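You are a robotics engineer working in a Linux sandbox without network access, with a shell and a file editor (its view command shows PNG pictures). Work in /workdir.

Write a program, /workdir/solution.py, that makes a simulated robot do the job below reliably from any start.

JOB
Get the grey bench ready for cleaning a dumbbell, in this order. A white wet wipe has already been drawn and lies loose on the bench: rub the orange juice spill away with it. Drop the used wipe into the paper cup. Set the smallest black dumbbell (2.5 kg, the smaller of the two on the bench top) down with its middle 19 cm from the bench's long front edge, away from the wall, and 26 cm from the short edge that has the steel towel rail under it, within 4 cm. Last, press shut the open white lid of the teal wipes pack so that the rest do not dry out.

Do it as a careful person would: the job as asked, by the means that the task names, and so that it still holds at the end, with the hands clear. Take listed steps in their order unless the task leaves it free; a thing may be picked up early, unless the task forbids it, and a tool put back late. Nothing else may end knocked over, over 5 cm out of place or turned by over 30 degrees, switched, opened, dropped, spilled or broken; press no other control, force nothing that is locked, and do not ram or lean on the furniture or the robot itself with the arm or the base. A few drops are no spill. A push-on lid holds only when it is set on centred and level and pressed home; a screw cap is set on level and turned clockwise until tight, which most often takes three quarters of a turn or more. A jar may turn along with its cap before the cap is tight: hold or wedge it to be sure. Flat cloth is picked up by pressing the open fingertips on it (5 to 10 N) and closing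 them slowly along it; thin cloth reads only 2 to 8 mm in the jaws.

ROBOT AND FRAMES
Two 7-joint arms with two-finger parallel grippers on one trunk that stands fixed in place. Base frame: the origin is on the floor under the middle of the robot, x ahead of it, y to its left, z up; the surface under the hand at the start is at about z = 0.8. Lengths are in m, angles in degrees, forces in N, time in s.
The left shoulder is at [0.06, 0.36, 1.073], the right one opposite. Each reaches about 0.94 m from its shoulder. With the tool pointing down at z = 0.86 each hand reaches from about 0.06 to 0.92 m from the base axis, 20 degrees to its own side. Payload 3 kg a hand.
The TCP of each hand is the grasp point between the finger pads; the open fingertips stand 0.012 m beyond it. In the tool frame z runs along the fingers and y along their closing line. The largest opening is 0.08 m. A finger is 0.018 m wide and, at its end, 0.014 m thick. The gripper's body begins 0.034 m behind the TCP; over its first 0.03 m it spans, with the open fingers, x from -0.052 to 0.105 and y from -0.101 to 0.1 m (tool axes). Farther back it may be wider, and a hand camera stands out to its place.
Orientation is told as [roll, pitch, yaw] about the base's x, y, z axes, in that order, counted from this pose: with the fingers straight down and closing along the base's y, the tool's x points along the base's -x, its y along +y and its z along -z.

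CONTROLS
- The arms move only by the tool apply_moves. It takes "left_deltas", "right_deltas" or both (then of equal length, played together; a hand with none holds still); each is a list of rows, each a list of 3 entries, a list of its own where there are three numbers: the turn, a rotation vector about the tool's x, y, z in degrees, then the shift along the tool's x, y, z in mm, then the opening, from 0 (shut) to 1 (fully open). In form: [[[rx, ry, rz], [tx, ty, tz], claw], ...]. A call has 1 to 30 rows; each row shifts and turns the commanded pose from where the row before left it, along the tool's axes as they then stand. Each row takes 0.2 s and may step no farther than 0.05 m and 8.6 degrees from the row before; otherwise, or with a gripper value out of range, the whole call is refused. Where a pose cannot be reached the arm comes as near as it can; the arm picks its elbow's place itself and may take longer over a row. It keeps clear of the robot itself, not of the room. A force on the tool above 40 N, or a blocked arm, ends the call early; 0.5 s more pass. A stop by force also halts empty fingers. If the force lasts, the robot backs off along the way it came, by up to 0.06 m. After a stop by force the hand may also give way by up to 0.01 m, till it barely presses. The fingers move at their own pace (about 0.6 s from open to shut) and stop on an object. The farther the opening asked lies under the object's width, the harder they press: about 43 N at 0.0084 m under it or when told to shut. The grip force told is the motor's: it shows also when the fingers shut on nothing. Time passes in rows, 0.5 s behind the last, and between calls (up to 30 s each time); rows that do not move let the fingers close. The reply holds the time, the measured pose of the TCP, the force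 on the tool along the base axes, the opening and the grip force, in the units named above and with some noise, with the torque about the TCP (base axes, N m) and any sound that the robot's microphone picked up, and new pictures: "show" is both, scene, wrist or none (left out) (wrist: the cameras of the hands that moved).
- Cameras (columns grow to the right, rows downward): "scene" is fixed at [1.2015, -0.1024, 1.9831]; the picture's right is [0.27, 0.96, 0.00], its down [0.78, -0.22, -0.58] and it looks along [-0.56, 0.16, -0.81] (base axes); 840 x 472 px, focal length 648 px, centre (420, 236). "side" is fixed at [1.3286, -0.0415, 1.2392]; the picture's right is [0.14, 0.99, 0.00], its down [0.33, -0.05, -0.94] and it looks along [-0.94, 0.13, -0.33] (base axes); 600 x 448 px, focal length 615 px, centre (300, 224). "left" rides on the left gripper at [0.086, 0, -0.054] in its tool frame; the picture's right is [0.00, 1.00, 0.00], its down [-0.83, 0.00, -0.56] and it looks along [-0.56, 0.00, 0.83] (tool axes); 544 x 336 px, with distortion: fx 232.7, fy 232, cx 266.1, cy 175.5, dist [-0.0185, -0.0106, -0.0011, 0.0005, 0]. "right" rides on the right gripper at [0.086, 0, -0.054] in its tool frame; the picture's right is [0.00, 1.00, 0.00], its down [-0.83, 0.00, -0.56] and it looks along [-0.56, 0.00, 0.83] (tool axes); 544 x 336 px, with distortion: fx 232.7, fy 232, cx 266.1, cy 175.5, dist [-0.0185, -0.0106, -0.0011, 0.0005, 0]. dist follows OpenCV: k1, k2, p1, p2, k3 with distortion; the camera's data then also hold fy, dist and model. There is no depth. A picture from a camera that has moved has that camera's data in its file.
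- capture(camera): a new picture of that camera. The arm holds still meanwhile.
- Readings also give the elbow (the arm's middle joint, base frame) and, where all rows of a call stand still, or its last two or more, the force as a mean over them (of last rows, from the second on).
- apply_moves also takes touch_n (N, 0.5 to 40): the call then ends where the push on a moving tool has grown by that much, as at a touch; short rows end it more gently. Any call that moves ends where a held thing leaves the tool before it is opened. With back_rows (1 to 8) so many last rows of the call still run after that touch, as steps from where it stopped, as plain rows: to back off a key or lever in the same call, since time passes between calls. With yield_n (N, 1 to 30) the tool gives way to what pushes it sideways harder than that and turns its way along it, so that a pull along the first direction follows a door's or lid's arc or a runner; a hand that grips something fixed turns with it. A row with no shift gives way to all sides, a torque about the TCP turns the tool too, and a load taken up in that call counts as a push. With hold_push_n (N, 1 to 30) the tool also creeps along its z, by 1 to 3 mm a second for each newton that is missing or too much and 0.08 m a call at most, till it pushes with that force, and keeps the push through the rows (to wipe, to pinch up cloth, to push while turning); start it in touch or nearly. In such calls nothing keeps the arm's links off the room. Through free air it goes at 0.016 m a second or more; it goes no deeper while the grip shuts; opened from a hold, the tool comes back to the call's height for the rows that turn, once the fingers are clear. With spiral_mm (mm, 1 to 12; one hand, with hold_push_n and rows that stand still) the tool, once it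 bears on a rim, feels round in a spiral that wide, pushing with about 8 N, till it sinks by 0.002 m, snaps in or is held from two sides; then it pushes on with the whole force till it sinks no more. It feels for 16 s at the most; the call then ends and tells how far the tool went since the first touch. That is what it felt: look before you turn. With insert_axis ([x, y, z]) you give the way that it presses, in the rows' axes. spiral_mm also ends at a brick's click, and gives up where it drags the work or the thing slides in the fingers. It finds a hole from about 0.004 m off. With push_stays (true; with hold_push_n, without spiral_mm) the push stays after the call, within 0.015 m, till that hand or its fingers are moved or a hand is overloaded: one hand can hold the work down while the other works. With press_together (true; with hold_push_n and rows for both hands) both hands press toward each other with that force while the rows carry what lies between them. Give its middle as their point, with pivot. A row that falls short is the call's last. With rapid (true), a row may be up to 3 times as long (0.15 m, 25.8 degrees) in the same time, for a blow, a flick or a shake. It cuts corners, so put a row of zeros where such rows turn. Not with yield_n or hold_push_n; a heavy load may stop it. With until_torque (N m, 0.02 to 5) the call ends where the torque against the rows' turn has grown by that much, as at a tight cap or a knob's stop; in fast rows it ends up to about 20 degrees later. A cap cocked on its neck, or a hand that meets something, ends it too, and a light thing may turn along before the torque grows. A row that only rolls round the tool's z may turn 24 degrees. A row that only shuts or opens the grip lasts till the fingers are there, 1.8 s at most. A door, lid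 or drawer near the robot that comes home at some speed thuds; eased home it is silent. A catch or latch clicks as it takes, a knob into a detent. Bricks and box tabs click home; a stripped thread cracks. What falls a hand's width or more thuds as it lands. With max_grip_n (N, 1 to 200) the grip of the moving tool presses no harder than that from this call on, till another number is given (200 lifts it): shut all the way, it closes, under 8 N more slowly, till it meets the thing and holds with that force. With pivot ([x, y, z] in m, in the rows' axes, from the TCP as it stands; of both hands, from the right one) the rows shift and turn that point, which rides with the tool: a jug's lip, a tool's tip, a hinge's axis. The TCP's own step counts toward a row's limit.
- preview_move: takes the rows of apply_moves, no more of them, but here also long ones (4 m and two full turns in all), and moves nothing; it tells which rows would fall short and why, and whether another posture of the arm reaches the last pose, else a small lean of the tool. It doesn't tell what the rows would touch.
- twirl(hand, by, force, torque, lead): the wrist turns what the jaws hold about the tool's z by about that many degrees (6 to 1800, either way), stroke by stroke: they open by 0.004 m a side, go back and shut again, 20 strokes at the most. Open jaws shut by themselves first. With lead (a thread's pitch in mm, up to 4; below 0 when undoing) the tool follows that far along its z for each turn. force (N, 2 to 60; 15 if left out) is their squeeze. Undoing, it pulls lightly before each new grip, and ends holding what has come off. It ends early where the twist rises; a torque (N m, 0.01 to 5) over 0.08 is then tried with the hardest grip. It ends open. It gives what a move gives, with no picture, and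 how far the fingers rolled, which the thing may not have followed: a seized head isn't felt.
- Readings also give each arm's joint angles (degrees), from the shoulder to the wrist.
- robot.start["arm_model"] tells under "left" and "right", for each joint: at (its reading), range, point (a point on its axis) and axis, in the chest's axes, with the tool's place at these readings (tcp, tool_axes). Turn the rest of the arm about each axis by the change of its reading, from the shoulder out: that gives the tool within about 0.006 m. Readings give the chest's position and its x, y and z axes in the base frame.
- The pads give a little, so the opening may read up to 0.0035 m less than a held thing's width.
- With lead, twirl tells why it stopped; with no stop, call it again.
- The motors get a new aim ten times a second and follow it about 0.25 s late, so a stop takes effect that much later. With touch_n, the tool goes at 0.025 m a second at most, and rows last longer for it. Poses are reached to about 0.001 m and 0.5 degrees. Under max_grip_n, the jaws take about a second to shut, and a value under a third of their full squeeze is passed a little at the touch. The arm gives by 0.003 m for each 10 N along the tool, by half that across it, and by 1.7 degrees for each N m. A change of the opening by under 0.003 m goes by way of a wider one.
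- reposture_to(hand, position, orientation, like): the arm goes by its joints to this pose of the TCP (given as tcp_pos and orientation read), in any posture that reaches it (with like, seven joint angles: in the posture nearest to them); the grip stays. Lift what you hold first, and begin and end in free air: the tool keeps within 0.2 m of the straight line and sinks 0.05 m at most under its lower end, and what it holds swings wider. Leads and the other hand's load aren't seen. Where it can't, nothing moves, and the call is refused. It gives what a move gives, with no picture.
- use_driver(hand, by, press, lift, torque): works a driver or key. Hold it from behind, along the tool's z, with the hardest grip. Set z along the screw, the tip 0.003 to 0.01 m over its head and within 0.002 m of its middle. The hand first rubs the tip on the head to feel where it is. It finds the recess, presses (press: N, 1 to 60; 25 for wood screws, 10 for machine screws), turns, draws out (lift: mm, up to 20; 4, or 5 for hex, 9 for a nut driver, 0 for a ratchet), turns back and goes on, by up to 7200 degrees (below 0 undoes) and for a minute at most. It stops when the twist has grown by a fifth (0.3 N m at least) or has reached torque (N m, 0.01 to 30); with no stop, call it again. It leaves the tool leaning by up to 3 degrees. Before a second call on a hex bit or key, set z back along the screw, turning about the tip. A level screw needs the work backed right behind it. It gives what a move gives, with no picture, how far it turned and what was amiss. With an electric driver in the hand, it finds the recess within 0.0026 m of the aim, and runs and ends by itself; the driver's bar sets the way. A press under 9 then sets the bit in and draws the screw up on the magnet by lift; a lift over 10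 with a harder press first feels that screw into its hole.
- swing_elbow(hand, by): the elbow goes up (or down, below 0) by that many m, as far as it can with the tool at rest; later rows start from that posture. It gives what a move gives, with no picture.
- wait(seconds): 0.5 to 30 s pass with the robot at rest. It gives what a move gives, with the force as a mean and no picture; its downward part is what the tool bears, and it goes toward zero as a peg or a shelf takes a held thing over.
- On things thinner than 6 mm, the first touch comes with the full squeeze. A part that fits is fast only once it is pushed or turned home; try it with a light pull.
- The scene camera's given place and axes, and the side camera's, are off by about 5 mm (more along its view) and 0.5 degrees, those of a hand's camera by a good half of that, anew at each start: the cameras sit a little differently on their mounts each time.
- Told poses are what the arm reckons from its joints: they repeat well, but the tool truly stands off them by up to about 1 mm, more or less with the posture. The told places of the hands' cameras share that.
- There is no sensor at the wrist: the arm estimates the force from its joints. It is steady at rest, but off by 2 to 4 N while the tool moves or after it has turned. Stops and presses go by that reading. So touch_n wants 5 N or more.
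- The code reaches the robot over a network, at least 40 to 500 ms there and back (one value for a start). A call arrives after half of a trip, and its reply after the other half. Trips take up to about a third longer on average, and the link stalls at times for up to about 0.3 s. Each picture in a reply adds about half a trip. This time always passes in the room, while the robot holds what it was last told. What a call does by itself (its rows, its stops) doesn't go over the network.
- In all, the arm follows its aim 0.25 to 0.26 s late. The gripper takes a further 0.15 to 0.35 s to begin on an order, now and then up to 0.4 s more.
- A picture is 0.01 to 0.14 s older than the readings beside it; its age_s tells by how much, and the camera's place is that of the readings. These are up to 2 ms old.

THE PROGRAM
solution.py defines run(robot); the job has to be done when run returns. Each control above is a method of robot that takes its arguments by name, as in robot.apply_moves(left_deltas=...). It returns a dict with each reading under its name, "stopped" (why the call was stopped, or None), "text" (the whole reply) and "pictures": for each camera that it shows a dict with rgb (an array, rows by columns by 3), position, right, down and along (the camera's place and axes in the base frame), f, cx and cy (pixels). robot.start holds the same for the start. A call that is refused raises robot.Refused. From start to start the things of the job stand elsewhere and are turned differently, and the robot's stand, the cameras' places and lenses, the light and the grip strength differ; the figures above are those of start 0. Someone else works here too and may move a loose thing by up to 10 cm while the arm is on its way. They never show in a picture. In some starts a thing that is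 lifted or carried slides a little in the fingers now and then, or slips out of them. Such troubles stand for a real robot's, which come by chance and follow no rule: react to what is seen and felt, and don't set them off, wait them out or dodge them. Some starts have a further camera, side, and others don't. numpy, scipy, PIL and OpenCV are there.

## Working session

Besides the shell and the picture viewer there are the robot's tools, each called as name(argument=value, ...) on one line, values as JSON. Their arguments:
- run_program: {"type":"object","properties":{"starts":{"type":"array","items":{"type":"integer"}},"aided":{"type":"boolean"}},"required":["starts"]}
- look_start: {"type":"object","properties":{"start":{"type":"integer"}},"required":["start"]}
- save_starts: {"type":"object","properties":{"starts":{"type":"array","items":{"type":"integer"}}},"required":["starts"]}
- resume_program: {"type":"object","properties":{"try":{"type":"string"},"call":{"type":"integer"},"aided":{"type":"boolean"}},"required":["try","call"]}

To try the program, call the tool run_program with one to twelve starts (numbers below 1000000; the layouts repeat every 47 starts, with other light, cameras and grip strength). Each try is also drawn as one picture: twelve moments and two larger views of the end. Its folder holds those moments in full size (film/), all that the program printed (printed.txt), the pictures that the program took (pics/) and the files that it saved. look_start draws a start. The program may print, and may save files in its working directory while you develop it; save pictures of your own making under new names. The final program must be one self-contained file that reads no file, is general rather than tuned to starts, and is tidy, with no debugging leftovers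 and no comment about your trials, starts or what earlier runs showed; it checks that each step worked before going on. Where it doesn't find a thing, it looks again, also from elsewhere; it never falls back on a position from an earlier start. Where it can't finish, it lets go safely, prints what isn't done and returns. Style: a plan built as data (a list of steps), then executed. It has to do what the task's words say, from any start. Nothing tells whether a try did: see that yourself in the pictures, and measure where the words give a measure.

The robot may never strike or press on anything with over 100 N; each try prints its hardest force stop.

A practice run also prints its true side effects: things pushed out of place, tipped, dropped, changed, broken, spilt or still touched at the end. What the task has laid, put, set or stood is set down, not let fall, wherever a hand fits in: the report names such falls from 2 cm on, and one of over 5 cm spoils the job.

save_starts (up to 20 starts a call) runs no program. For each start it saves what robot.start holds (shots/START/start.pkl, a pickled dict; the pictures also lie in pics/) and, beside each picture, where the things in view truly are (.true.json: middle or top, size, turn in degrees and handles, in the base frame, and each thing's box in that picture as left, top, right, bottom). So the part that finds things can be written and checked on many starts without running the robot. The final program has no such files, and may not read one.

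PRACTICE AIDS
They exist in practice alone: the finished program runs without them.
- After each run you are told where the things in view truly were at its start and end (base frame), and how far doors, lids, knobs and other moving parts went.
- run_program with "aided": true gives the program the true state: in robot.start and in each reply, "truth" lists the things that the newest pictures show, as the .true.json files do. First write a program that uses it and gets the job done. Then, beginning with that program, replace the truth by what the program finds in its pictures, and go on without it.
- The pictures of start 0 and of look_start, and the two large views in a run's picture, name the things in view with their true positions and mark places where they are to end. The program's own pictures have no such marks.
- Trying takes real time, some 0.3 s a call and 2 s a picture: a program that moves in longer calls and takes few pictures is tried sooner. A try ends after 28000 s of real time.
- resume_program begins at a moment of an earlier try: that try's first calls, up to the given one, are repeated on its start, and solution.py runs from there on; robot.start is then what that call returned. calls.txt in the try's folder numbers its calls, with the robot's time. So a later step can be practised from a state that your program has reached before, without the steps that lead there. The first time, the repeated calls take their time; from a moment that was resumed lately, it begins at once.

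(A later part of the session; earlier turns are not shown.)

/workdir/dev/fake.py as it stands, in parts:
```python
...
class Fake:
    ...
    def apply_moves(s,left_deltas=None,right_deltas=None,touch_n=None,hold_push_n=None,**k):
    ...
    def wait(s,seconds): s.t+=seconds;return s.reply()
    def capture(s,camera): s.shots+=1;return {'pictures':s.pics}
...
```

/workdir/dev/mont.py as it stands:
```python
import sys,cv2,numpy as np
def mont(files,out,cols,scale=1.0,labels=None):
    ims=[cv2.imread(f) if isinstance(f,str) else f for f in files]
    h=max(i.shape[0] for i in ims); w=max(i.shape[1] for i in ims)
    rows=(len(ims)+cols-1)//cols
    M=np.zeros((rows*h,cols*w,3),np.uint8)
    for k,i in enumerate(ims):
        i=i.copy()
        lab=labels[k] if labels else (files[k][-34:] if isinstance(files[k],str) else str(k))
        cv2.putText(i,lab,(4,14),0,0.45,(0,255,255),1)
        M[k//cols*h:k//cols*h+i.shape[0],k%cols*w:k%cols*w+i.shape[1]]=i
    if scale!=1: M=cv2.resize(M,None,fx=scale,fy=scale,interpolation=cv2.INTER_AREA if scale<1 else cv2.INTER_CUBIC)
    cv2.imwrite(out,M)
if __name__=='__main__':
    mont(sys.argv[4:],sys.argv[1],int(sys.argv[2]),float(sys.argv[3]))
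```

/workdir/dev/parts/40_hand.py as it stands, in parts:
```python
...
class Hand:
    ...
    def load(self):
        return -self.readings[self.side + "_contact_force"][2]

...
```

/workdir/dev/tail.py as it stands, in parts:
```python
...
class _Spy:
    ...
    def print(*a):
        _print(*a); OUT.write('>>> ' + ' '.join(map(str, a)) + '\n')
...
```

run_program(starts=[20,21,22,23,24,25,26,27,28,29])

```text
start 20: the program ran to its end; ended at 171 s after 99 calls; force stops 0; side effects: none; picture: runs/015_start20/film.png
truly, at the start (base frame, m): drawn wet wipe middle [0.705, -0.006, 0.812], its own corners [[0.672, -0.017, 0.811], [0.715, -0.044, 0.804], [0.737, 0.042, 0.8], [0.653, 0.021, 0.8]], 25% lying open; paper cup middle [0.844, 0.061, 0.856], turned -42.0 degrees; short two and a half kilo dumbbell middle [0.413, -0.105, 0.854], turned -85.0 degrees; cleaning bench top top [1.02, 0.14, 0.8], turned -90.0 degrees; rack wipes pack lid middle [0.44, 0.195, 0.88], turned to 120.1 degrees (shut 0.0, open 150.0); spray bottle trigger middle [0.88, 0.383, 1.025], turned to -0.0 degrees (shut 0.0, open 20.0); sports drink bottle middle [0.72, 0.45, 0.917], turned 0.0 degrees; wet wipe middle [0.441, 0.135, 0.834], its own corners [[0.361, 0.153, 0.833], [0.361, 0.117, 0.834], [0.521, 0.117, 0.834], [0.52, 0.153, 0.833]], 40% lying open; measuring jug middle [0.44, 0.445, 0.872], turned 0.0 degrees; wipes pack middle [0.44, 0.135, 0.823], turned -90.0 degrees; surface spray bottle middle [0.88, 0.42, 0.935], turned 90.0 degrees; sponge middle [0.85, 0.28, 0.816]
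truly, at the end (base frame, m): drawn wet wipe middle [0.853, 0.061, 0.816], its own corners [[0.837, 0.055, 0.805], [0.843, 0.034, 0.819], [0.862, 0.085, 0.828], [0.854, 0.076, 0.805]], 8% lying open; paper cup middle [0.844, 0.061, 0.856], turned -43.0 degrees; short two and a half kilo dumbbell middle [0.579, -0.056, 0.854], turned -85.0 degrees; cleaning bench top top [1.02, 0.14, 0.8], turned -90.0 degrees; rack wipes pack lid middle [0.44, 0.133, 0.855], turned to -0.0 degrees (shut 0.0, open 150.0); spray bottle trigger middle [0.88, 0.383, 1.025], turned to -0.0 degrees (shut 0.0, open 20.0); sports drink bottle middle [0.72, 0.45, 0.917], turned 0.0 degrees; measuring jug middle [0.44, 0.445, 0.872], turned 0.0 degrees; wet wipe middle [0.441, 0.134, 0.834], its own corners [[0.361, 0.152, 0.833], [0.361, 0.117, 0.834], [0.521, 0.116, 0.834], [0.521, 0.152, 0.833]], 40% lying open; surface spray bottle middle [0.88, 0.42, 0.935], turned 90.0 degrees; wipes pack middle [0.44, 0.134, 0.823], turned -90.0 degrees
truly, parts that move: rack wipes pack lid turns from 0 (shut) to 150 (open) degrees: 120.1 at the start, -0 to 120.1 on the way, -0 at the end; spray bottle trigger turns from 0 (shut) to 20 (open) degrees: -0 at the start, -0 to -0 on the way, -0 at the end; left bench drawer slides from 0 (shut) to 360 (open) mm: 0 at the start, 0 to 0 on the way, 0 at the end; middle bench drawer slides from 0 (shut) to 360 (open) mm: 0 at the start, 0 to 0 on the way, 0 at the end
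Done: look over the bench
Done: rub the juice away
Done: drop the wipe into the cup
Done: set the small dumbbell in its place
Done: press the lid shut
Done: see that the dumbbell has stayed in its place
Done: take the hands away

start 21: the program ran to its end; ended at 158 s after 117 calls; force stops 0; side effects: none; picture: runs/015_start21/film.png
truly, at the start (base frame, m): drawn wet wipe middle [0.705, 0.044, 0.812], its own corners [[0.672, 0.033, 0.811], [0.715, 0.006, 0.804], [0.737, 0.092, 0.8], [0.653, 0.071, 0.8]], 25% lying open; paper cup middle [0.778, 0.207, 0.856], turned 66.0 degrees; short two and a half kilo dumbbell middle [0.459, -0.006, 0.854], turned 3.0 degrees; cleaning bench top top [1.02, 0.19, 0.8], turned -90.0 degrees; rack wipes pack lid middle [0.44, 0.301, 0.88], turned to 120.1 degrees (shut 0.0, open 150.0); sports drink bottle middle [0.72, 0.5, 0.917], turned 0.0 degrees; spray bottle trigger middle [0.88, 0.433, 1.025], turned to -0.0 degrees (shut 0.0, open 20.0); measuring jug middle [0.44, 0.495, 0.872], turned 0.0 degrees; wet wipe middle [0.441, 0.241, 0.834], its own corners [[0.361, 0.259, 0.833], [0.361, 0.223, 0.834], [0.521, 0.223, 0.834], [0.521, 0.259, 0.833]], 40% lying open; wipes pack middle [0.44, 0.241, 0.823], turned -90.0 degrees; surface spray bottle middle [0.88, 0.47, 0.935], turned 90.0 degrees; sponge middle [0.85, 0.33, 0.816]
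truly, at the end (base frame, m): drawn wet wipe middle [0.78, 0.208, 0.813], its own corners [[0.75, 0.198, 0.824], [0.794, 0.193, 0.805], [0.805, 0.217, 0.816], [0.762, 0.205, 0.82]], 9% lying open; paper cup middle [0.778, 0.207, 0.856], turned 66.0 degrees; short two and a half kilo dumbbell middle [0.582, -0.001, 0.854], turned 6.0 degrees; cleaning bench top top [1.02, 0.19, 0.8], turned -90.0 degrees; rack wipes pack lid middle [0.44, 0.24, 0.855], turned to -0.0 degrees (shut 0.0, open 150.0); spray bottle trigger middle [0.88, 0.433, 1.025], turned to -0.0 degrees (shut 0.0, open 20.0); sports drink bottle middle [0.72, 0.5, 0.917], turned 0.0 degrees; measuring jug middle [0.44, 0.495, 0.872], turned 0.0 degrees; wipes pack middle [0.44, 0.241, 0.823], turned -90.0 degrees
truly, parts that move: rack wipes pack lid turns from 0 (shut) to 150 (open) degrees: 120.1 at the start, -0 to 120.1 on the way, -0 at the end; spray bottle trigger turns from 0 (shut) to 20 (open) degrees: -0 at the start, -0 to -0 on the way, -0 at the end; left bench drawer slides from 0 (shut) to 360 (open) mm: 0 at the start, 0 to 0 on the way, 0 at the end
Done: look over the bench
Done: rub the juice away
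Done: drop the wipe into the cup
While trying to set the small dumbbell in its place: the dumbbell is no longer where it was.
Done: set the small dumbbell in its place
Done: press the lid shut
Done: see that the dumbbell has stayed in its place
Done: take the hands away

start 22: the program ran to its end; ended at 168 s after 115 calls; force stops 0; side effects: none; picture: runs/015_start22/film.png
truly, at the start (base frame, m): drawn wet wipe middle [0.705, -0.006, 0.812], its own corners [[0.672, -0.017, 0.811], [0.715, -0.044, 0.804], [0.737, 0.042, 0.8], [0.653, 0.021, 0.8]], 25% lying open; paper cup middle [0.621, 0.337, 0.856], turned -153.0 degrees; short two and a half kilo dumbbell middle [0.444, -0.152, 0.854], turned 1.0 degrees; cleaning bench top top [1.02, 0.14, 0.8], turned -90.0 degrees; rack wipes pack lid middle [0.44, 0.244, 0.88], turned to 120.1 degrees (shut 0.0, open 150.0); measuring jug middle [0.44, 0.445, 0.872], turned 0.0 degrees; sports drink bottle middle [0.72, 0.45, 0.917], turned 0.0 degrees; wet wipe middle [0.441, 0.184, 0.834], its own corners [[0.361, 0.202, 0.833], [0.361, 0.166, 0.834], [0.521, 0.166, 0.834], [0.521, 0.202, 0.833]], 40% lying open; wipes pack middle [0.44, 0.184, 0.823], turned -90.0 degrees; spray bottle trigger middle [0.88, 0.383, 1.025], turned to -0.0 degrees (shut 0.0, open 20.0); surface spray bottle middle [0.88, 0.42, 0.935], turned 90.0 degrees; sponge middle [0.85, 0.28, 0.816]
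truly, at the end (base frame, m): drawn wet wipe middle [0.624, 0.335, 0.811], its own corners [[0.594, 0.33, 0.814], [0.629, 0.314, 0.815], [0.647, 0.346, 0.81], [0.597, 0.33, 0.805]], 10% lying open; paper cup middle [0.621, 0.337, 0.856], turned -153.0 degrees; short two and a half kilo dumbbell middle [0.582, -0.046, 0.854], turned 3.0 degrees; cleaning bench top top [1.02, 0.14, 0.8], turned -90.0 degrees; rack wipes pack lid middle [0.44, 0.183, 0.855], turned to -0.0 degrees (shut 0.0, open 150.0); spray bottle trigger middle [0.88, 0.383, 1.025], turned to -0.0 degrees (shut 0.0, open 20.0); sports drink bottle middle [0.72, 0.45, 0.917], turned 0.0 degrees; measuring jug middle [0.44, 0.445, 0.872], turned 0.0 degrees; wet wipe middle [0.441, 0.184, 0.834], its own corners [[0.361, 0.202, 0.833], [0.361, 0.166, 0.834], [0.521, 0.166, 0.834], [0.521, 0.202, 0.833]], 40% lying open; wipes pack middle [0.44, 0.184, 0.823], turned -90.0 degrees; surface spray bottle middle [0.88, 0.42, 0.935], turned 90.0 degrees
truly, parts that move: rack wipes pack lid turns from 0 (shut) to 150 (open) degrees: 120.1 at the start, -0 to 120.1 on the way, -0 at the end; spray bottle trigger turns from 0 (shut) to 20 (open) degrees: -0 at the start, -0 to -0 on the way, -0 at the end; left bench drawer slides from 0 (shut) to 360 (open) mm: 0 at the start, 0 to 0 on the way, 0 at the end
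Done: look over the bench
Done: rub the juice away
Done: drop the wipe into the cup
Done: set the small dumbbell in its place
Done: press the lid shut
Done: see that the dumbbell has stayed in its place
Done: take the hands away

start 23: the program ran to its end; ended at 131 s after 102 calls; force stops 0; side effects: none; picture: runs/015_start23/film.png
truly, at the start (base frame, m): drawn wet wipe middle [0.705, -0.006, 0.812], its own corners [[0.672, -0.017, 0.811], [0.715, -0.044, 0.804], [0.737, 0.042, 0.8], [0.653, 0.021, 0.8]], 25% lying open; paper cup middle [0.654, 0.224, 0.856], turned 3.0 degrees; short two and a half kilo dumbbell middle [0.39, -0.104, 0.854], turned -22.0 degrees; cleaning bench top top [1.02, 0.14, 0.8], turned -90.0 degrees; rack wipes pack lid middle [0.44, 0.25, 0.88], turned to 120.1 degrees (shut 0.0, open 150.0); sports drink bottle middle [0.72, 0.45, 0.917], turned 0.0 degrees; spray bottle trigger middle [0.88, 0.383, 1.025], turned to -0.0 degrees (shut 0.0, open 20.0); measuring jug middle [0.44, 0.445, 0.872], turned 0.0 degrees; wet wipe middle [0.441, 0.19, 0.834], its own corners [[0.361, 0.208, 0.833], [0.361, 0.172, 0.834], [0.521, 0.172, 0.834], [0.521, 0.208, 0.833]], 40% lying open; wipes pack middle [0.44, 0.19, 0.823], turned -90.0 degrees; surface spray bottle middle [0.88, 0.42, 0.935], turned 90.0 degrees; sponge middle [0.85, 0.28, 0.816]
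truly, at the end (base frame, m): drawn wet wipe middle [0.658, 0.222, 0.813], its own corners [[0.629, 0.224, 0.814], [0.675, 0.204, 0.825], [0.678, 0.238, 0.805], [0.641, 0.213, 0.816]], 9% lying open; paper cup middle [0.654, 0.224, 0.856], turned 3.0 degrees; short two and a half kilo dumbbell middle [0.575, -0.049, 0.854], turned -22.0 degrees; cleaning bench top top [1.02, 0.14, 0.8], turned -90.0 degrees; rack wipes pack lid middle [0.44, 0.189, 0.855], turned to -0.0 degrees (shut 0.0, open 150.0); spray bottle trigger middle [0.88, 0.383, 1.025], turned to -0.0 degrees (shut 0.0, open 20.0); sports drink bottle middle [0.72, 0.45, 0.917], turned 0.0 degrees; measuring jug middle [0.44, 0.445, 0.872], turned 0.0 degrees; wet wipe middle [0.441, 0.19, 0.834], its own corners [[0.361, 0.208, 0.833], [0.361, 0.172, 0.834], [0.521, 0.172, 0.834], [0.521, 0.208, 0.833]], 40% lying open; wipes pack middle [0.44, 0.19, 0.823], turned -90.0 degrees; surface spray bottle middle [0.88, 0.42, 0.935], turned 90.0 degrees
truly, parts that move: rack wipes pack lid turns from 0 (shut) to 150 (open) degrees: 120.1 at the start, -0 to 120.1 on the way, -0 at the end; spray bottle trigger turns from 0 (shut) to 20 (open) degrees: -0 at the start, -0 to -0 on the way, -0 at the end; left bench drawer slides from 0 (shut) to 360 (open) mm: 0 at the start, 0 to 0 on the way, 0 at the end
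Done: look over the bench
Done: rub the juice away
Done: drop the wipe into the cup
Done: set the small dumbbell in its place
Done: press the lid shut
Done: see that the dumbbell has stayed in its place
Done: take the hands away

start 24: the program ran to its end; ended at 165 s after 97 calls; force stops 0; side effects: none; picture: runs/015_start24/film.png
truly, at the start (base frame, m): drawn wet wipe middle [0.705, -0.006, 0.812], its own corners [[0.672, -0.017, 0.811], [0.715, -0.044, 0.804], [0.737, 0.042, 0.8], [0.653, 0.021, 0.8]], 25% lying open; paper cup middle [0.623, 0.178, 0.856], turned 87.0 degrees; short two and a half kilo dumbbell middle [0.403, -0.128, 0.854], turned 105.0 degrees; cleaning bench top top [1.02, 0.14, 0.8], turned -90.0 degrees; rack wipes pack lid middle [0.44, 0.188, 0.88], turned to 120.1 degrees (shut 0.0, open 150.0); sports drink bottle middle [0.72, 0.45, 0.917], turned 0.0 degrees; measuring jug middle [0.44, 0.445, 0.872], turned 0.0 degrees; spray bottle trigger middle [0.88, 0.383, 1.025], turned to -0.0 degrees (shut 0.0, open 20.0); surface spray bottle middle [0.88, 0.42, 0.935], turned 90.0 degrees; wet wipe middle [0.441, 0.128, 0.834], its own corners [[0.361, 0.146, 0.833], [0.361, 0.11, 0.834], [0.521, 0.11, 0.834], [0.521, 0.146, 0.833]], 40% lying open; wipes pack middle [0.44, 0.128, 0.823], turned -90.0 degrees; sponge middle [0.85, 0.28, 0.816]
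truly, at the end (base frame, m): drawn wet wipe middle [0.626, 0.178, 0.813], its own corners [[0.596, 0.176, 0.808], [0.645, 0.167, 0.805], [0.633, 0.195, 0.826], [0.598, 0.187, 0.805]], 8% lying open; paper cup middle [0.623, 0.178, 0.856], turned 87.0 degrees; short two and a half kilo dumbbell middle [0.584, -0.045, 0.854], turned 105.0 degrees; cleaning bench top top [1.02, 0.14, 0.8], turned -90.0 degrees; rack wipes pack lid middle [0.44, 0.127, 0.855], turned to -0.0 degrees (shut 0.0, open 150.0); spray bottle trigger middle [0.88, 0.383, 1.025], turned to -0.0 degrees (shut 0.0, open 20.0); sports drink bottle middle [0.72, 0.45, 0.917], turned 0.0 degrees; measuring jug middle [0.44, 0.445, 0.872], turned 0.0 degrees; wet wipe middle [0.441, 0.128, 0.834], its own corners [[0.361, 0.146, 0.833], [0.361, 0.11, 0.834], [0.521, 0.11, 0.834], [0.521, 0.146, 0.833]], 40% lying open; surface spray bottle middle [0.88, 0.42, 0.935], turned 90.0 degrees; wipes pack middle [0.44, 0.128, 0.823], turned -90.0 degrees
truly, parts that move: rack wipes pack lid turns from 0 (shut) to 150 (open) degrees: 120.1 at the start, -0 to 120.1 on the way, -0 at the end; spray bottle trigger turns from 0 (shut) to 20 (open) degrees: -0 at the start, -0 to -0 on the way, -0 at the end; left bench drawer slides from 0 (shut) to 360 (open) mm: 0 at the start, 0 to 0 on the way, 0 at the end
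Done: look over the bench
Done: rub the juice away
Done: drop the wipe into the cup
Done: set the small dumbbell in its place
Done: press the lid shut
Done: see that the dumbbell has stayed in its place
Done: take the hands away

start 25: the program ran to its end; ended at 565 s after 377 calls; force stops 0; side effects: light dumbbell on the floor; picture: runs/015_start25/film.png
truly, at the start (base frame, m): drawn wet wipe middle [0.655, -0.006, 0.812], its own corners [[0.622, -0.017, 0.811], [0.665, -0.044, 0.804], [0.687, 0.042, 0.8], [0.603, 0.021, 0.8]], 25% lying open; paper cup middle [0.76, 0.057, 0.856], turned 125.0 degrees; short two and a half kilo dumbbell middle [0.36, -0.075, 0.854], turned -11.0 degrees; cleaning bench top top [0.97, 0.14, 0.8], turned -90.0 degrees; rack wipes pack lid middle [0.39, 0.27, 0.88], turned to 120.1 degrees (shut 0.0, open 150.0); measuring jug middle [0.39, 0.445, 0.872], turned 0.0 degrees; wet wipe middle [0.391, 0.21, 0.834], its own corners [[0.311, 0.228, 0.833], [0.311, 0.192, 0.834], [0.471, 0.192, 0.834], [0.471, 0.228, 0.833]], 40% lying open; sports drink bottle middle [0.67, 0.45, 0.917], turned 0.0 degrees; spray bottle trigger middle [0.83, 0.383, 1.025], turned to -0.0 degrees (shut 0.0, open 20.0); wipes pack middle [0.39, 0.21, 0.823], turned -90.0 degrees
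truly, at the end (base frame, m): drawn wet wipe middle [0.761, 0.058, 0.812], its own corners [[0.735, 0.061, 0.816], [0.752, 0.045, 0.805], [0.778, 0.068, 0.828], [0.743, 0.068, 0.805]], 9% lying open; paper cup middle [0.76, 0.057, 0.856], turned 125.0 degrees; short two and a half kilo dumbbell middle [0.177, -0.409, 0.09], turned 5.0 degrees; cleaning bench top top [0.97, 0.14, 0.8], turned -90.0 degrees; rack wipes pack lid middle [0.39, 0.27, 0.88], turned to 120.1 degrees (shut 0.0, open 150.0); spray bottle trigger middle [0.83, 0.383, 1.025], turned to -0.0 degrees (shut 0.0, open 20.0); sports drink bottle middle [0.67, 0.45, 0.917], turned 0.0 degrees; measuring jug middle [0.39, 0.445, 0.872], turned 0.0 degrees; surface spray bottle middle [0.83, 0.42, 0.935], turned 90.0 degrees; wet wipe middle [0.391, 0.21, 0.834], its own corners [[0.311, 0.228, 0.833], [0.311, 0.192, 0.834], [0.471, 0.192, 0.834], [0.471, 0.228, 0.833]], 40% lying open; wipes pack middle [0.39, 0.21, 0.823], turned -90.0 degrees; sponge middle [0.8, 0.28, 0.816]
truly, parts that move: rack wipes pack lid turns from 0 (shut) to 150 (open) degrees: 120.1 at the start, 120.1 to 120.1 on the way, 120.1 at the end; spray bottle trigger turns from 0 (shut) to 20 (open) degrees: -0 at the start, -0 to -0 on the way, -0 at the end; left bench drawer slides from 0 (shut) to 360 (open) mm: 0 at the start, 0 to 0 on the way, 0 at the end; middle bench drawer slides from 0 (shut) to 360 (open) mm: 0 at the start, 0 to 0 on the way, 0 at the end
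Done: look over the bench
Done: rub the juice away
Done: drop the wipe into the cup
While trying to set the small dumbbell in its place: the dumbbell is no longer where it was.
While trying to set the small dumbbell in its place: the dumbbell is no longer where it was.
While trying to set the small dumbbell in its place: the dumbbell is no longer where it was.
While trying to set the small dumbbell in its place: the dumbbell is no longer where it was.
While trying to set the small dumbbell in its place: the dumbbell is no longer where it was.
While trying to set the small dumbbell in its place: the dumbbell is no longer where it was.
While trying to set the small dumbbell in its place: the dumbbell is no longer where it was.
While trying to set the small dumbbell in its place: the dumbbell is no longer where it was.
While trying to set the small dumbbell in its place: the dumbbell is no longer where it was.
While trying to set the small dumbbell in its place: the dumbbell is no longer where it was.
Not done: set the small dumbbell in its place; press the lid shut; see that the dumbbell has stayed in its place; take the hands away

start 26: the program ran to its end; ended at 128 s after 100 calls; force stops 0; side effects: none; picture: runs/015_start26/film.png
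truly, at the start (base frame, m): drawn wet wipe middle [0.655, -0.006, 0.812], its own corners [[0.622, -0.017, 0.811], [0.665, -0.044, 0.804], [0.687, 0.042, 0.8], [0.603, 0.021, 0.8]], 25% lying open; paper cup middle [0.635, 0.313, 0.856], turned -154.0 degrees; short two and a half kilo dumbbell middle [0.37, -0.049, 0.854], turned 0.0 degrees; cleaning bench top top [0.97, 0.14, 0.8], turned -90.0 degrees; rack wipes pack lid middle [0.39, 0.271, 0.88], turned to 120.1 degrees (shut 0.0, open 150.0); sports drink bottle middle [0.67, 0.45, 0.917], turned 0.0 degrees; measuring jug middle [0.39, 0.445, 0.872], turned 0.0 degrees; spray bottle trigger middle [0.83, 0.383, 1.025], turned to -0.0 degrees (shut 0.0, open 20.0)
truly, at the end (base frame, m): drawn wet wipe middle [0.644, 0.318, 0.815], its own corners [[0.649, 0.292, 0.809], [0.662, 0.306, 0.808], [0.635, 0.342, 0.838], [0.654, 0.305, 0.805]], 8% lying open; paper cup middle [0.636, 0.312, 0.856], turned -154.0 degrees; short two and a half kilo dumbbell middle [0.525, -0.053, 0.854], turned 0.0 degrees; cleaning bench top top [0.97, 0.14, 0.8], turned -90.0 degrees; rack wipes pack lid middle [0.39, 0.209, 0.855], turned to -0.0 degrees (shut 0.0, open 150.0); spray bottle trigger middle [0.83, 0.383, 1.025], turned to -0.0 degrees (shut 0.0, open 20.0); sports drink bottle middle [0.67, 0.45, 0.917], turned 0.0 degrees; measuring jug middle [0.39, 0.445, 0.872], turned 0.0 degrees; surface spray bottle middle [0.83, 0.42, 0.935], turned 90.0 degrees; wet wipe middle [0.391, 0.21, 0.834], its own corners [[0.311, 0.228, 0.833], [0.311, 0.192, 0.834], [0.471, 0.192, 0.834], [0.471, 0.228, 0.833]], 40% lying open; wipes pack middle [0.39, 0.21, 0.823], turned -90.0 degrees; sponge middle [0.8, 0.28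, 0.816]
truly, parts that move: rack wipes pack lid turns from 0 (shut) to 150 (open) degrees: 120.1 at the start, -0 to 120.1 on the way, -0 at the end; spray bottle trigger turns from 0 (shut) to 20 (open) degrees: -0 at the start, -0 to -0 on the way, -0 at the end
Done: look over the bench
Done: rub the juice away
Done: drop the wipe into the cup
Done: set the small dumbbell in its place
Done: press the lid shut
Done: see that the dumbbell has stayed in its place
Done: take the hands away

start 27: the program ran to its end; ended at 167 s after 125 calls; force stops 1, the hardest at 40 N; side effects: none; picture: runs/015_start27/film.png
truly, at the start (base frame, m): drawn wet wipe middle [0.655, -0.006, 0.812], its own corners [[0.622, -0.017, 0.811], [0.665, -0.044, 0.804], [0.687, 0.042, 0.8], [0.603, 0.021, 0.8]], 25% lying open; paper cup middle [0.629, 0.165, 0.856], turned -85.0 degrees; short two and a half kilo dumbbell middle [0.353, -0.06, 0.854], turned -43.0 degrees; cleaning bench top top [0.97, 0.14, 0.8], turned -90.0 degrees; rack wipes pack lid middle [0.39, 0.243, 0.88], turned to 120.1 degrees (shut 0.0, open 150.0); spray bottle trigger middle [0.83, 0.383, 1.025], turned to -0.0 degrees (shut 0.0, open 20.0); sports drink bottle middle [0.67, 0.45, 0.917], turned 0.0 degrees; measuring jug middle [0.39, 0.445, 0.872], turned 0.0 degrees; surface spray bottle middle [0.83, 0.42, 0.935], turned 90.0 degrees
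truly, at the end (base frame, m): drawn wet wipe middle [0.636, 0.164, 0.815], its own corners [[0.64, 0.146, 0.83], [0.648, 0.184, 0.823], [0.608, 0.175, 0.805], [0.648, 0.153, 0.805]], 9% lying open; paper cup middle [0.629, 0.165, 0.856], turned -85.0 degrees; short two and a half kilo dumbbell middle [0.53, -0.051, 0.854], turned -43.0 degrees; cleaning bench top top [0.97, 0.14, 0.8], turned -90.0 degrees; rack wipes pack lid middle [0.39, 0.177, 0.855], turned to -0.0 degrees (shut 0.0, open 150.0); spray bottle trigger middle [0.83, 0.383, 1.025], turned to -0.0 degrees (shut 0.0, open 20.0); sports drink bottle middle [0.67, 0.45, 0.917], turned 0.0 degrees; measuring jug middle [0.39, 0.445, 0.872], turned 0.0 degrees; surface spray bottle middle [0.83, 0.42, 0.935], turned 90.0 degrees; wet wipe middle [0.39, 0.178, 0.834], its own corners [[0.311, 0.196, 0.833], [0.31, 0.16, 0.834], [0.47, 0.159, 0.834], [0.471, 0.195, 0.833]], 40% lying open; sponge middle [0.8, 0.28, 0.816]; wipes pack middle [0.39, 0.178, 0.823], turned -90.0 degrees
truly, parts that move: rack wipes pack lid turns from 0 (shut) to 150 (open) degrees: 120.1 at the start, -0 to 120.1 on the way, -0 at the end; spray bottle trigger turns from 0 (shut) to 20 (open) degrees: -0 at the start, -0 to -0 on the way, -0 at the end; left bench drawer slides from 0 (shut) to 360 (open) mm: 0 at the start, 0 to 0 on the way, 0 at the end
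Done: look over the bench
Done: rub the juice away
Done: drop the wipe into the cup
While trying to set the small dumbbell in its place: the right arm stopped in row 8 (right hand): the force on the tool passed its limit at 40 N (the readings are from after the stop); the commanded pose is now the measured one.
Done: set the small dumbbell in its place
Done: press the lid shut
Done: see that the dumbbell has stayed in its place
Done: take the hands away

start 28: the program ran to its end; ended at 167 s after 121 calls; force stops 0; side effects: none; picture: runs/015_start28/film.png
truly, at the start (base frame, m): drawn wet wipe middle [0.705, -0.006, 0.812], its own corners [[0.672, -0.017, 0.811], [0.715, -0.044, 0.804], [0.737, 0.042, 0.8], [0.653, 0.021, 0.8]], 25% lying open; paper cup middle [0.595, 0.285, 0.856], turned 46.0 degrees; short two and a half kilo dumbbell middle [0.44, -0.078, 0.854], turned 14.0 degrees; cleaning bench top top [1.02, 0.14, 0.8], turned -90.0 degrees; rack wipes pack lid middle [0.44, 0.2, 0.88], turned to 120.1 degrees (shut 0.0, open 150.0); sports drink bottle middle [0.72, 0.45, 0.917], turned 0.0 degrees; spray bottle trigger middle [0.88, 0.383, 1.025], turned to -0.0 degrees (shut 0.0, open 20.0); measuring jug middle [0.44, 0.445, 0.872], turned 0.0 degrees; wet wipe middle [0.441, 0.14, 0.834], its own corners [[0.361, 0.158, 0.833], [0.361, 0.122, 0.834], [0.521, 0.122, 0.834], [0.52, 0.158, 0.833]], 40% lying open; wipes pack middle [0.44, 0.14, 0.823], turned -90.0 degrees; surface spray bottle middle [0.88, 0.42, 0.935], turned 90.0 degrees
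truly, at the end (base frame, m): drawn wet wipe middle [0.595, 0.292, 0.813], its own corners [[0.571, 0.271, 0.833], [0.608, 0.276, 0.805], [0.6, 0.313, 0.82], [0.582, 0.294, 0.835]], 10% lying open; paper cup middle [0.595, 0.285, 0.856], turned 46.0 degrees; short two and a half kilo dumbbell middle [0.574, -0.04, 0.854], turned 19.0 degrees; cleaning bench top top [1.02, 0.14, 0.8], turned -90.0 degrees; rack wipes pack lid middle [0.44, 0.139, 0.855], turned to -0.0 degrees (shut 0.0, open 150.0); spray bottle trigger middle [0.88, 0.383, 1.025], turned to -0.0 degrees (shut 0.0, open 20.0); sports drink bottle middle [0.72, 0.45, 0.917], turned 0.0 degrees; measuring jug middle [0.44, 0.445, 0.872], turned 0.0 degrees; wet wipe middle [0.441, 0.14, 0.834], its own corners [[0.361, 0.158, 0.833], [0.361, 0.122, 0.834], [0.521, 0.122, 0.834], [0.521, 0.158, 0.833]], 40% lying open; wipes pack middle [0.44, 0.14, 0.823], turned -90.0 degrees; surface spray bottle middle [0.88, 0.42, 0.935], turned 90.0 degrees
truly, parts that move: rack wipes pack lid turns from 0 (shut) to 150 (open) degrees: 120.1 at the start, -0 to 120.1 on the way, -0 at the end; spray bottle trigger turns from 0 (shut) to 20 (open) degrees: -0 at the start, -0 to -0 on the way, -0 at the end; left bench drawer slides from 0 (shut) to 360 (open) mm: 0 at the start, 0 to 0 on the way, 0 at the end
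Done: look over the bench
Done: rub the juice away
Done: drop the wipe into the cup
While trying to set the small dumbbell in its place: the dumbbell is no longer where it was.
Done: set the small dumbbell in its place
Done: press the lid shut
Done: see that the dumbbell has stayed in its place
Done: take the hands away

start 29: the program ran to its end; ended at 146 s after 99 calls; force stops 0; side effects: none; picture: runs/015_start29/film.png
truly, at the start (base frame, m): drawn wet wipe middle [0.705, -0.006, 0.812], its own corners [[0.672, -0.017, 0.811], [0.715, -0.044, 0.804], [0.737, 0.042, 0.8], [0.653, 0.021, 0.8]], 25% lying open; paper cup middle [0.711, 0.252, 0.856], turned -102.0 degrees; short two and a half kilo dumbbell middle [0.397, -0.145, 0.854], turned -82.0 degrees; cleaning bench top top [1.02, 0.14, 0.8], turned -90.0 degrees; rack wipes pack lid middle [0.44, 0.27, 0.88], turned to 120.1 degrees (shut 0.0, open 150.0); measuring jug middle [0.44, 0.445, 0.872], turned 0.0 degrees; sports drink bottle middle [0.72, 0.45, 0.917], turned 0.0 degrees; wet wipe middle [0.441, 0.21, 0.834], its own corners [[0.361, 0.228, 0.833], [0.361, 0.192, 0.834], [0.521, 0.192, 0.834], [0.52, 0.228, 0.833]], 40% lying open; wipes pack middle [0.44, 0.21, 0.823], turned -90.0 degrees; spray bottle trigger middle [0.88, 0.383, 1.025], turned to -0.0 degrees (shut 0.0, open 20.0); surface spray bottle middle [0.88, 0.42, 0.935], turned 90.0 degrees
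truly, at the end (base frame, m): drawn wet wipe middle [0.711, 0.252, 0.814], its own corners [[0.684, 0.244, 0.819], [0.728, 0.229, 0.817], [0.713, 0.272, 0.825], [0.686, 0.257, 0.805]], 9% lying open; paper cup middle [0.711, 0.252, 0.856], turned -102.0 degrees; short two and a half kilo dumbbell middle [0.581, -0.044, 0.854], turned -82.0 degrees; cleaning bench top top [1.02, 0.14, 0.8], turned -90.0 degrees; rack wipes pack lid middle [0.44, 0.209, 0.855], turned to -0.0 degrees (shut 0.0, open 150.0); spray bottle trigger middle [0.88, 0.383, 1.025], turned to -0.0 degrees (shut 0.0, open 20.0); sports drink bottle middle [0.72, 0.45, 0.917], turned 0.0 degrees; measuring jug middle [0.44, 0.445, 0.872], turned 0.0 degrees; wet wipe middle [0.441, 0.21, 0.834], its own corners [[0.361, 0.228, 0.833], [0.361, 0.192, 0.834], [0.521, 0.192, 0.834], [0.521, 0.228, 0.833]], 40% lying open; wipes pack middle [0.44, 0.21, 0.823], turned -90.0 degrees; surface spray bottle middle [0.88, 0.42, 0.935], turned 90.0 degrees
truly, parts that move: rack wipes pack lid turns from 0 (shut) to 150 (open) degrees: 120.1 at the start, -0 to 120.1 on the way, -0 at the end; spray bottle trigger turns from 0 (shut) to 20 (open) degrees: -0 at the start, -0 to -0 on the way, -0 at the end; left bench drawer slides from 0 (shut) to 360 (open) mm: 0 at the start, 0 to 0 on the way, 0 at the end; middle bench drawer slides from 0 (shut) to 360 (open) mm: 0 at the start, 0 to 0 on the way, 0 at the end
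Done: look over the bench
Done: rub the juice away
Done: drop the wipe into the cup
Done: set the small dumbbell in its place
Done: press the lid shut
Done: see that the dumbbell has stayed in its place
Done: take the hands away
```

```bash
cd /workdir; ls runs/015_start25 runs/015_start25/pics | head -60 | tr '\n' ' '; sed -n 40,80p runs/015_start25/calls.txt | cut -c1-200
```

```text
runs/015_start25: calls.txt film film.png pics printed.txt solution.py  runs/015_start25/pics: 000_left.json 000_left.png 000_right.json 000_right.png 000_scene.json 000_scene.png 000_side.json 000_side.png 003_right.json 003_right.png 006_right.json 006_right.png 009_left.json 009_left.png 012_left.json 012_left.png 017_left.json 017_left.png 021_left.json 021_left.png 031_left.json 031_left.png 042_left.json 042_left.png 047_left.json 047_left.png 050_left.json 050_left.png 053_left.json 053_left.png 060_left.json 060_left.png 066_right.json 066_right.png 070_right.json 070_right.png 073_right.json 073_right.png 076_right.json 076_right.png 078_right.json 078_right.png 082_left.json 082_left.png 084_left.json 084_left.png 088_right.json 088_right.png 090_right.json 090_right.png 094_left.json 40 62.3 s apply_moves
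41 62.5 s capture
42 67.3 s apply_moves
43 67.6 s capture
44 69.1 s apply_moves
45 70.9 s wait
46 73.7 s apply_moves
47 73.9 s preview_move
48 77.5 s apply_moves
49 77.8 s capture
50 82.0 s apply_moves
51 82.3 s preview_move
52 82.6 s preview_move
53 86.3 s apply_moves
54 86.6 s capture
55 87.1 s preview_move
56 89.4 s apply_moves
57 89.7 s capture
58 90.1 s preview_move
59 91.7 s apply_moves
60 92.0 s capture
61 94.4 s apply_moves
62 94.6 s capture
63 96.8 s apply_moves
64 97.0 s capture
65 99.3 s apply_moves
66 100.8 s apply_moves
67 101.1 s capture
68 102.8 s apply_moves
69 103.0 s capture
70 106.1 s apply_moves
71 108.5 s apply_moves
72 108.8 s capture
73 110.7 s apply_moves
74 110.9 s capture
75 113.9 s apply_moves
76 115.4 s apply_moves
77 115.7 s capture
78 117.6 s apply_moves
79 117.9 s capture
80 120.2 s apply_moves
```

View /workdir/runs/015_start25/film.png

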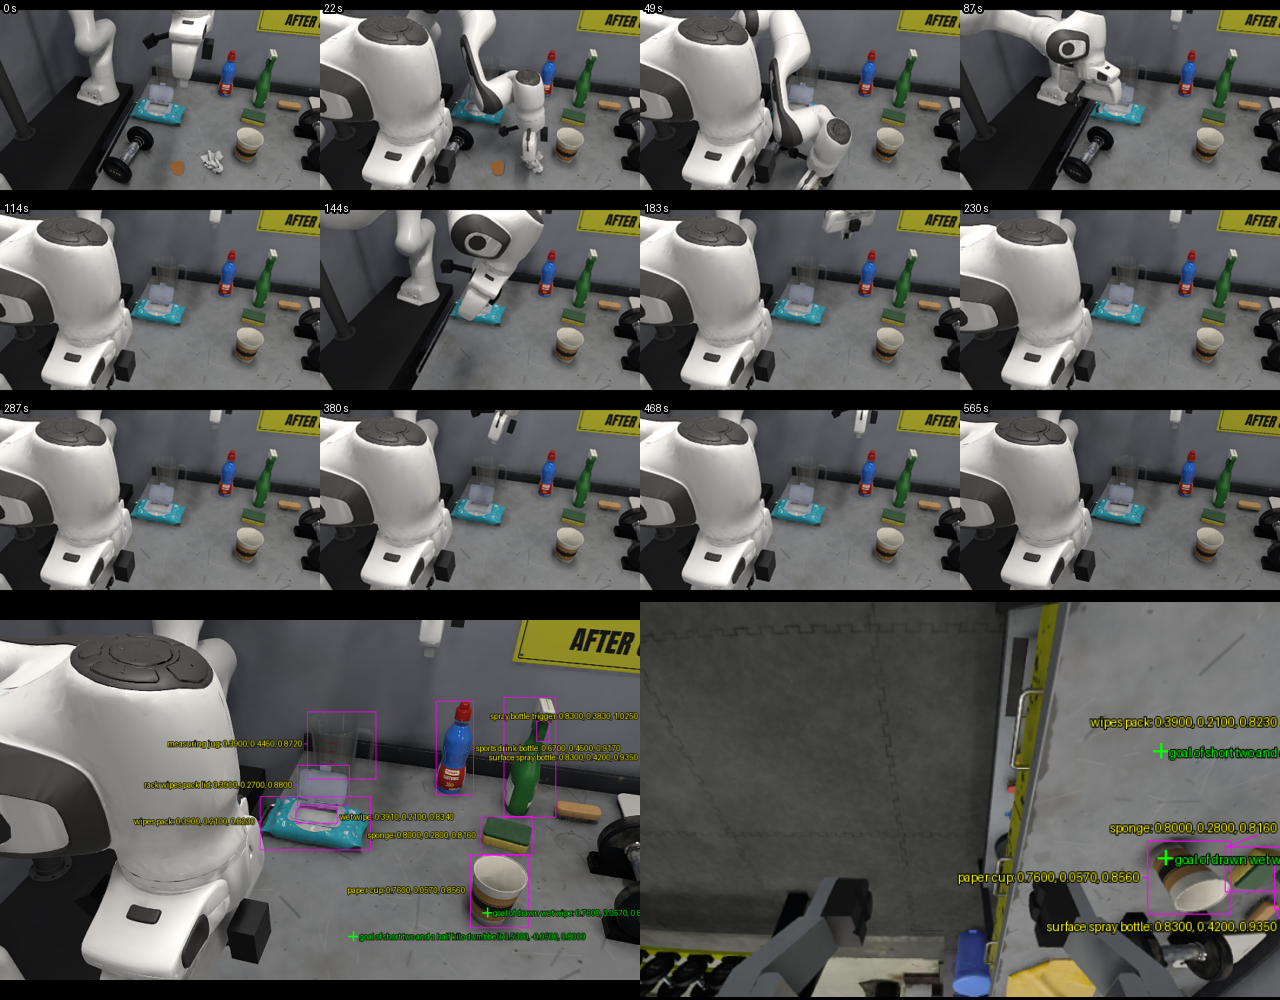

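```bash
cd /workdir && python3 - <<'EOF'
import sys; sys.path.insert(0,'dev')
from mont import mont
import glob,json
fs=sorted(glob.glob('runs/015_start25/pics/*_right.png'))
fs=[f for f in fs if 60<int(f.split('/')[-1][:3])<80]
print(fs)
for f in fs:
    j=json.load(open(f[:-4]+'.json')); print(f[-13:],j['position'],{k:v for k,v in j.items() if k in('time','age_s')})
mont(fs,'view/b.png',3,.8)
EOF
ls runs/015_start25/film
```

```text
['runs/015_start25/pics/066_right.png', 'runs/015_start25/pics/070_right.png', 'runs/015_start25/pics/073_right.png', 'runs/015_start25/pics/076_right.png', 'runs/015_start25/pics/078_right.png']
066_right.png [0.3482, -0.1187, 1.1144] {'age_s': 0.054}
070_right.png [0.3447, -0.1576, 0.9966] {'age_s': 0.053}
073_right.png [0.3517, -0.1223, 1.1149] {'age_s': 0.056}
076_right.png [0.5456, -0.1418, 1.1945] {'age_s': 0.037}
078_right.png [0.4, -0.1186, 1.2209] {'age_s': 0.027}
00_0s.png
01_22s.png
02_49s.png
03_87s.png
04_114s.png
05_144s.png
06_183s.png
07_230s.png
08_287s.png
09_380s.png
10_468s.png
11_565s.png
```

View /workdir/view/b.png

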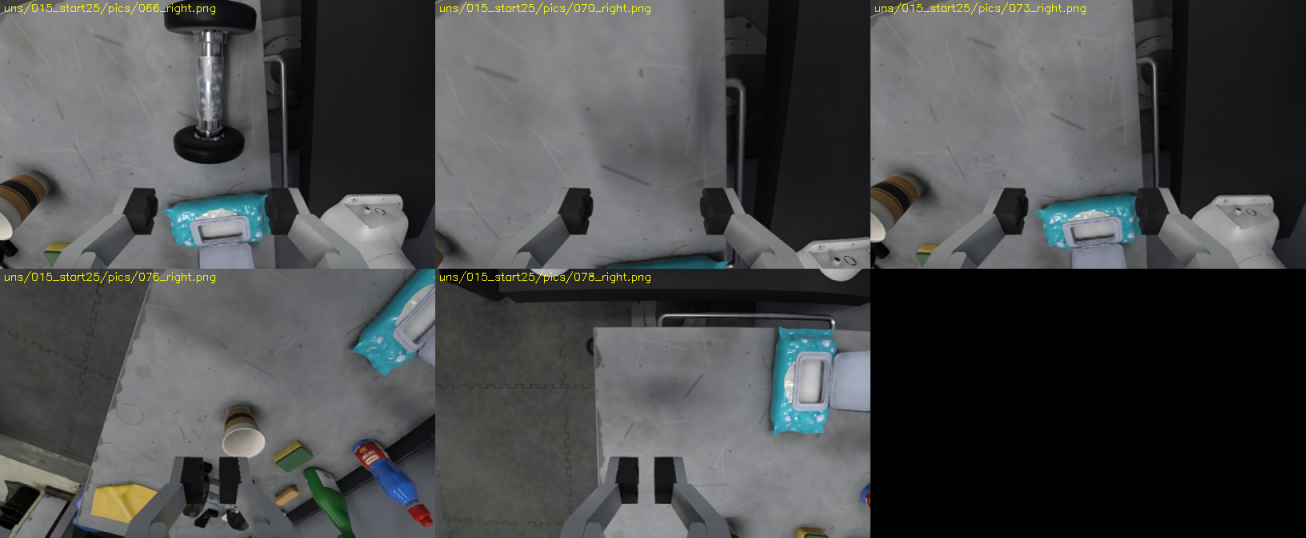

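```bash
cd /workdir && cat > solution.py <<'EOF'
import numpy as np
from scipy.spatial.transform import Rotation
def show(tag, r):
    d = [t for t in r.get('truth', []) if 'two and a half' in t['name']]
    print(tag, r['time'], r['right_tcp_pos'], r['right_contact_force'], r.get('heard', ''), [(t['centre'], t.get('yaw')) for t in d])
def run(robot):
    r = robot.start
    show('start', r)
    R = Rotation.from_euler('xyz', r['right_orientation'], degrees=True).as_matrix() @ np.diag([-1., 1, -1])
    step = R.T @ (np.array([0.36, -0.078, 0.929]) - r['right_tcp_pos']) * 1000 / 4
    for i in range(4):
        show('row', robot.apply_moves(right_deltas=[[[0, 0, 0], step.tolist(), 0.75]], show='both'))
    for i in range(3):
        show('still', robot.capture(camera='scene'))
EOF
```

```text
(no output)
```

resume_program(try="runs/015_start25", call=54, aided=true)

```text
start 25: the program crashed; ended at 93 s after 5 calls; force stops 0; side effects: light dumbbell on the floor; picture: runs/016_start25/film.png
truly, at the start (base frame, m): drawn wet wipe middle [0.655, -0.006, 0.812], its own corners [[0.622, -0.017, 0.811], [0.665, -0.044, 0.804], [0.687, 0.042, 0.8], [0.603, 0.021, 0.8]], 25% lying open; paper cup middle [0.76, 0.057, 0.856], turned 125.0 degrees; short two and a half kilo dumbbell middle [0.36, -0.075, 0.854], turned -11.0 degrees; cleaning bench top top [0.97, 0.14, 0.8], turned -90.0 degrees; rack wipes pack lid middle [0.39, 0.27, 0.88], turned to 120.1 degrees (shut 0.0, open 150.0); measuring jug middle [0.39, 0.445, 0.872], turned 0.0 degrees; wet wipe middle [0.391, 0.21, 0.834], its own corners [[0.311, 0.228, 0.833], [0.311, 0.192, 0.834], [0.471, 0.192, 0.834], [0.471, 0.228, 0.833]], 40% lying open; sports drink bottle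 middle [0.67, 0.45, 0.917], turned 0.0 degrees; spray bottle trigger middle [0.83, 0.383, 1.025], turned to -0.0 degrees (shut 0.0, open 20.0); wipes pack middle [0.39, 0.21, 0.823], turned -90.0 degrees
truly, at the end (base frame, m): drawn wet wipe middle [0.761, 0.058, 0.812], its own corners [[0.735, 0.061, 0.816], [0.752, 0.045, 0.805], [0.778, 0.068, 0.828], [0.743, 0.068, 0.805]], 9% lying open; paper cup middle [0.76, 0.057, 0.856], turned 125.0 degrees; short two and a half kilo dumbbell middle [0.125, -0.355, 0.093], turned -56.0 degrees; cleaning bench top top [0.97, 0.14, 0.8], turned -90.0 degrees; rack wipes pack lid middle [0.39, 0.27, 0.88], turned to 120.1 degrees (shut 0.0, open 150.0); wet wipe middle [0.391, 0.21, 0.834], its own corners [[0.311, 0.228, 0.833], [0.311, 0.192, 0.834], [0.471, 0.192, 0.834], [0.471, 0.228, 0.833]], 40% lying open; wipes pack middle [0.39, 0.21, 0.823], turned -90.0 degrees; spray bottle trigger middle [0.83, 0.383, 1.025], turned to -0.0 degrees (shut 0.0, open 20.0); left bench drawer middle [0.547, -0.07, 0.66], slid to 0.0 (shut 0.0, open 0.36); sports drink bottle middle [0.67, 0.45, 0.917], turned 0.0 degrees; surface spray bottle middle [0.83, 0.42, 0.935], turned 90.0 degrees; measuring jug middle [0.39, 0.445, 0.872], turned 0.0 degrees; sponge middle [0.8, 0.28, 0.816]
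truly, parts that move: rack wipes pack lid turns from 0 (shut) to 150 (open) degrees: 120.1 at the start, 120.1 to 120.1 on the way, 120.1 at the end; spray bottle trigger turns from 0 (shut) to 20 (open) degrees: -0 at the start, -0 to -0 on the way, -0 at the end; left bench drawer slides from 0 (shut) to 360 (open) mm: 0 at the start, 0 to 0 on the way, 0 at the end; middle bench drawer slides from 0 (shut) to 360 (open) mm: 0 at the start, 0 to 0 on the way, 0 at the end
start 86.6 [0.3614, -0.0442, 1.046] [1.6, -2.3, 2.0]  [([0.36, -0.075, 0.854], -11.0)]
row 88.5 [0.3603, -0.0518, 1.0164] [0.8, -0.5, 3.6]  [([0.36, -0.075, 0.854], -11.0)]
row 89.7 [0.3596, -0.0608, 0.9867] [1.1, -2.1, 3.9]  [([0.36, -0.075, 0.854], -11.0)]
row 91.0 [0.3598, -0.0694, 0.9579] [1.5, -1.4, 4.4]  [([0.368, -0.124, 0.854], 22.0)]
row 92.2 [0.3597, -0.0776, 0.9288] [2.0, -1.6, 3.4]  [([0.155, -0.322, 0.299], -89.0)]
Traceback (most recent call last):
  File "solution.py", line 14, in run
    show('still', robot.capture(camera='scene'))
    ~~~~^^^^^^^^^^^^^^^^^^^^^^^^^^^^^^^^^^^^^^^^
  File "solution.py", line 5, in show
    print(tag, r['time'], r['right_tcp_pos'], r['right_contact_force'], r.get('heard', ''), [(t['centre'], t.get('yaw')) for t in d])
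               ~^^^^^^^^
KeyError: 'time'
```

```bash
cd /workdir && cat > solution.py <<'EOF'
import numpy as np
from scipy.spatial.transform import Rotation
def show(tag, r):
    d = [t for t in r.get('truth', []) if 'two and a half' in t['name']]
    print(tag, r.get('time'), r.get('right_tcp_pos'), r.get('right_contact_force'), r.get('heard', ''), [(t['centre'], t.get('yaw')) for t in d])
def run(robot):
    r = robot.start
    R = Rotation.from_euler('xyz', r['right_orientation'], degrees=True).as_matrix() @ np.diag([-1., 1, -1])
    step = R.T @ (np.array([0.36, -0.078, 0.929]) - r['right_tcp_pos']) * 1000 / 4
    show('row', robot.apply_moves(right_deltas=[[[0, 0, 0], step.tolist(), 0.75]] * 2, show='scene'))
    show('row', robot.apply_moves(right_deltas=[[[0, 0, 0], step.tolist(), 0.75]]))
    for i in range(9):
        show('still', robot.capture(camera='scene'))
    show('end', robot.wait(seconds=0.5))
EOF
```

```text
(no output)
```

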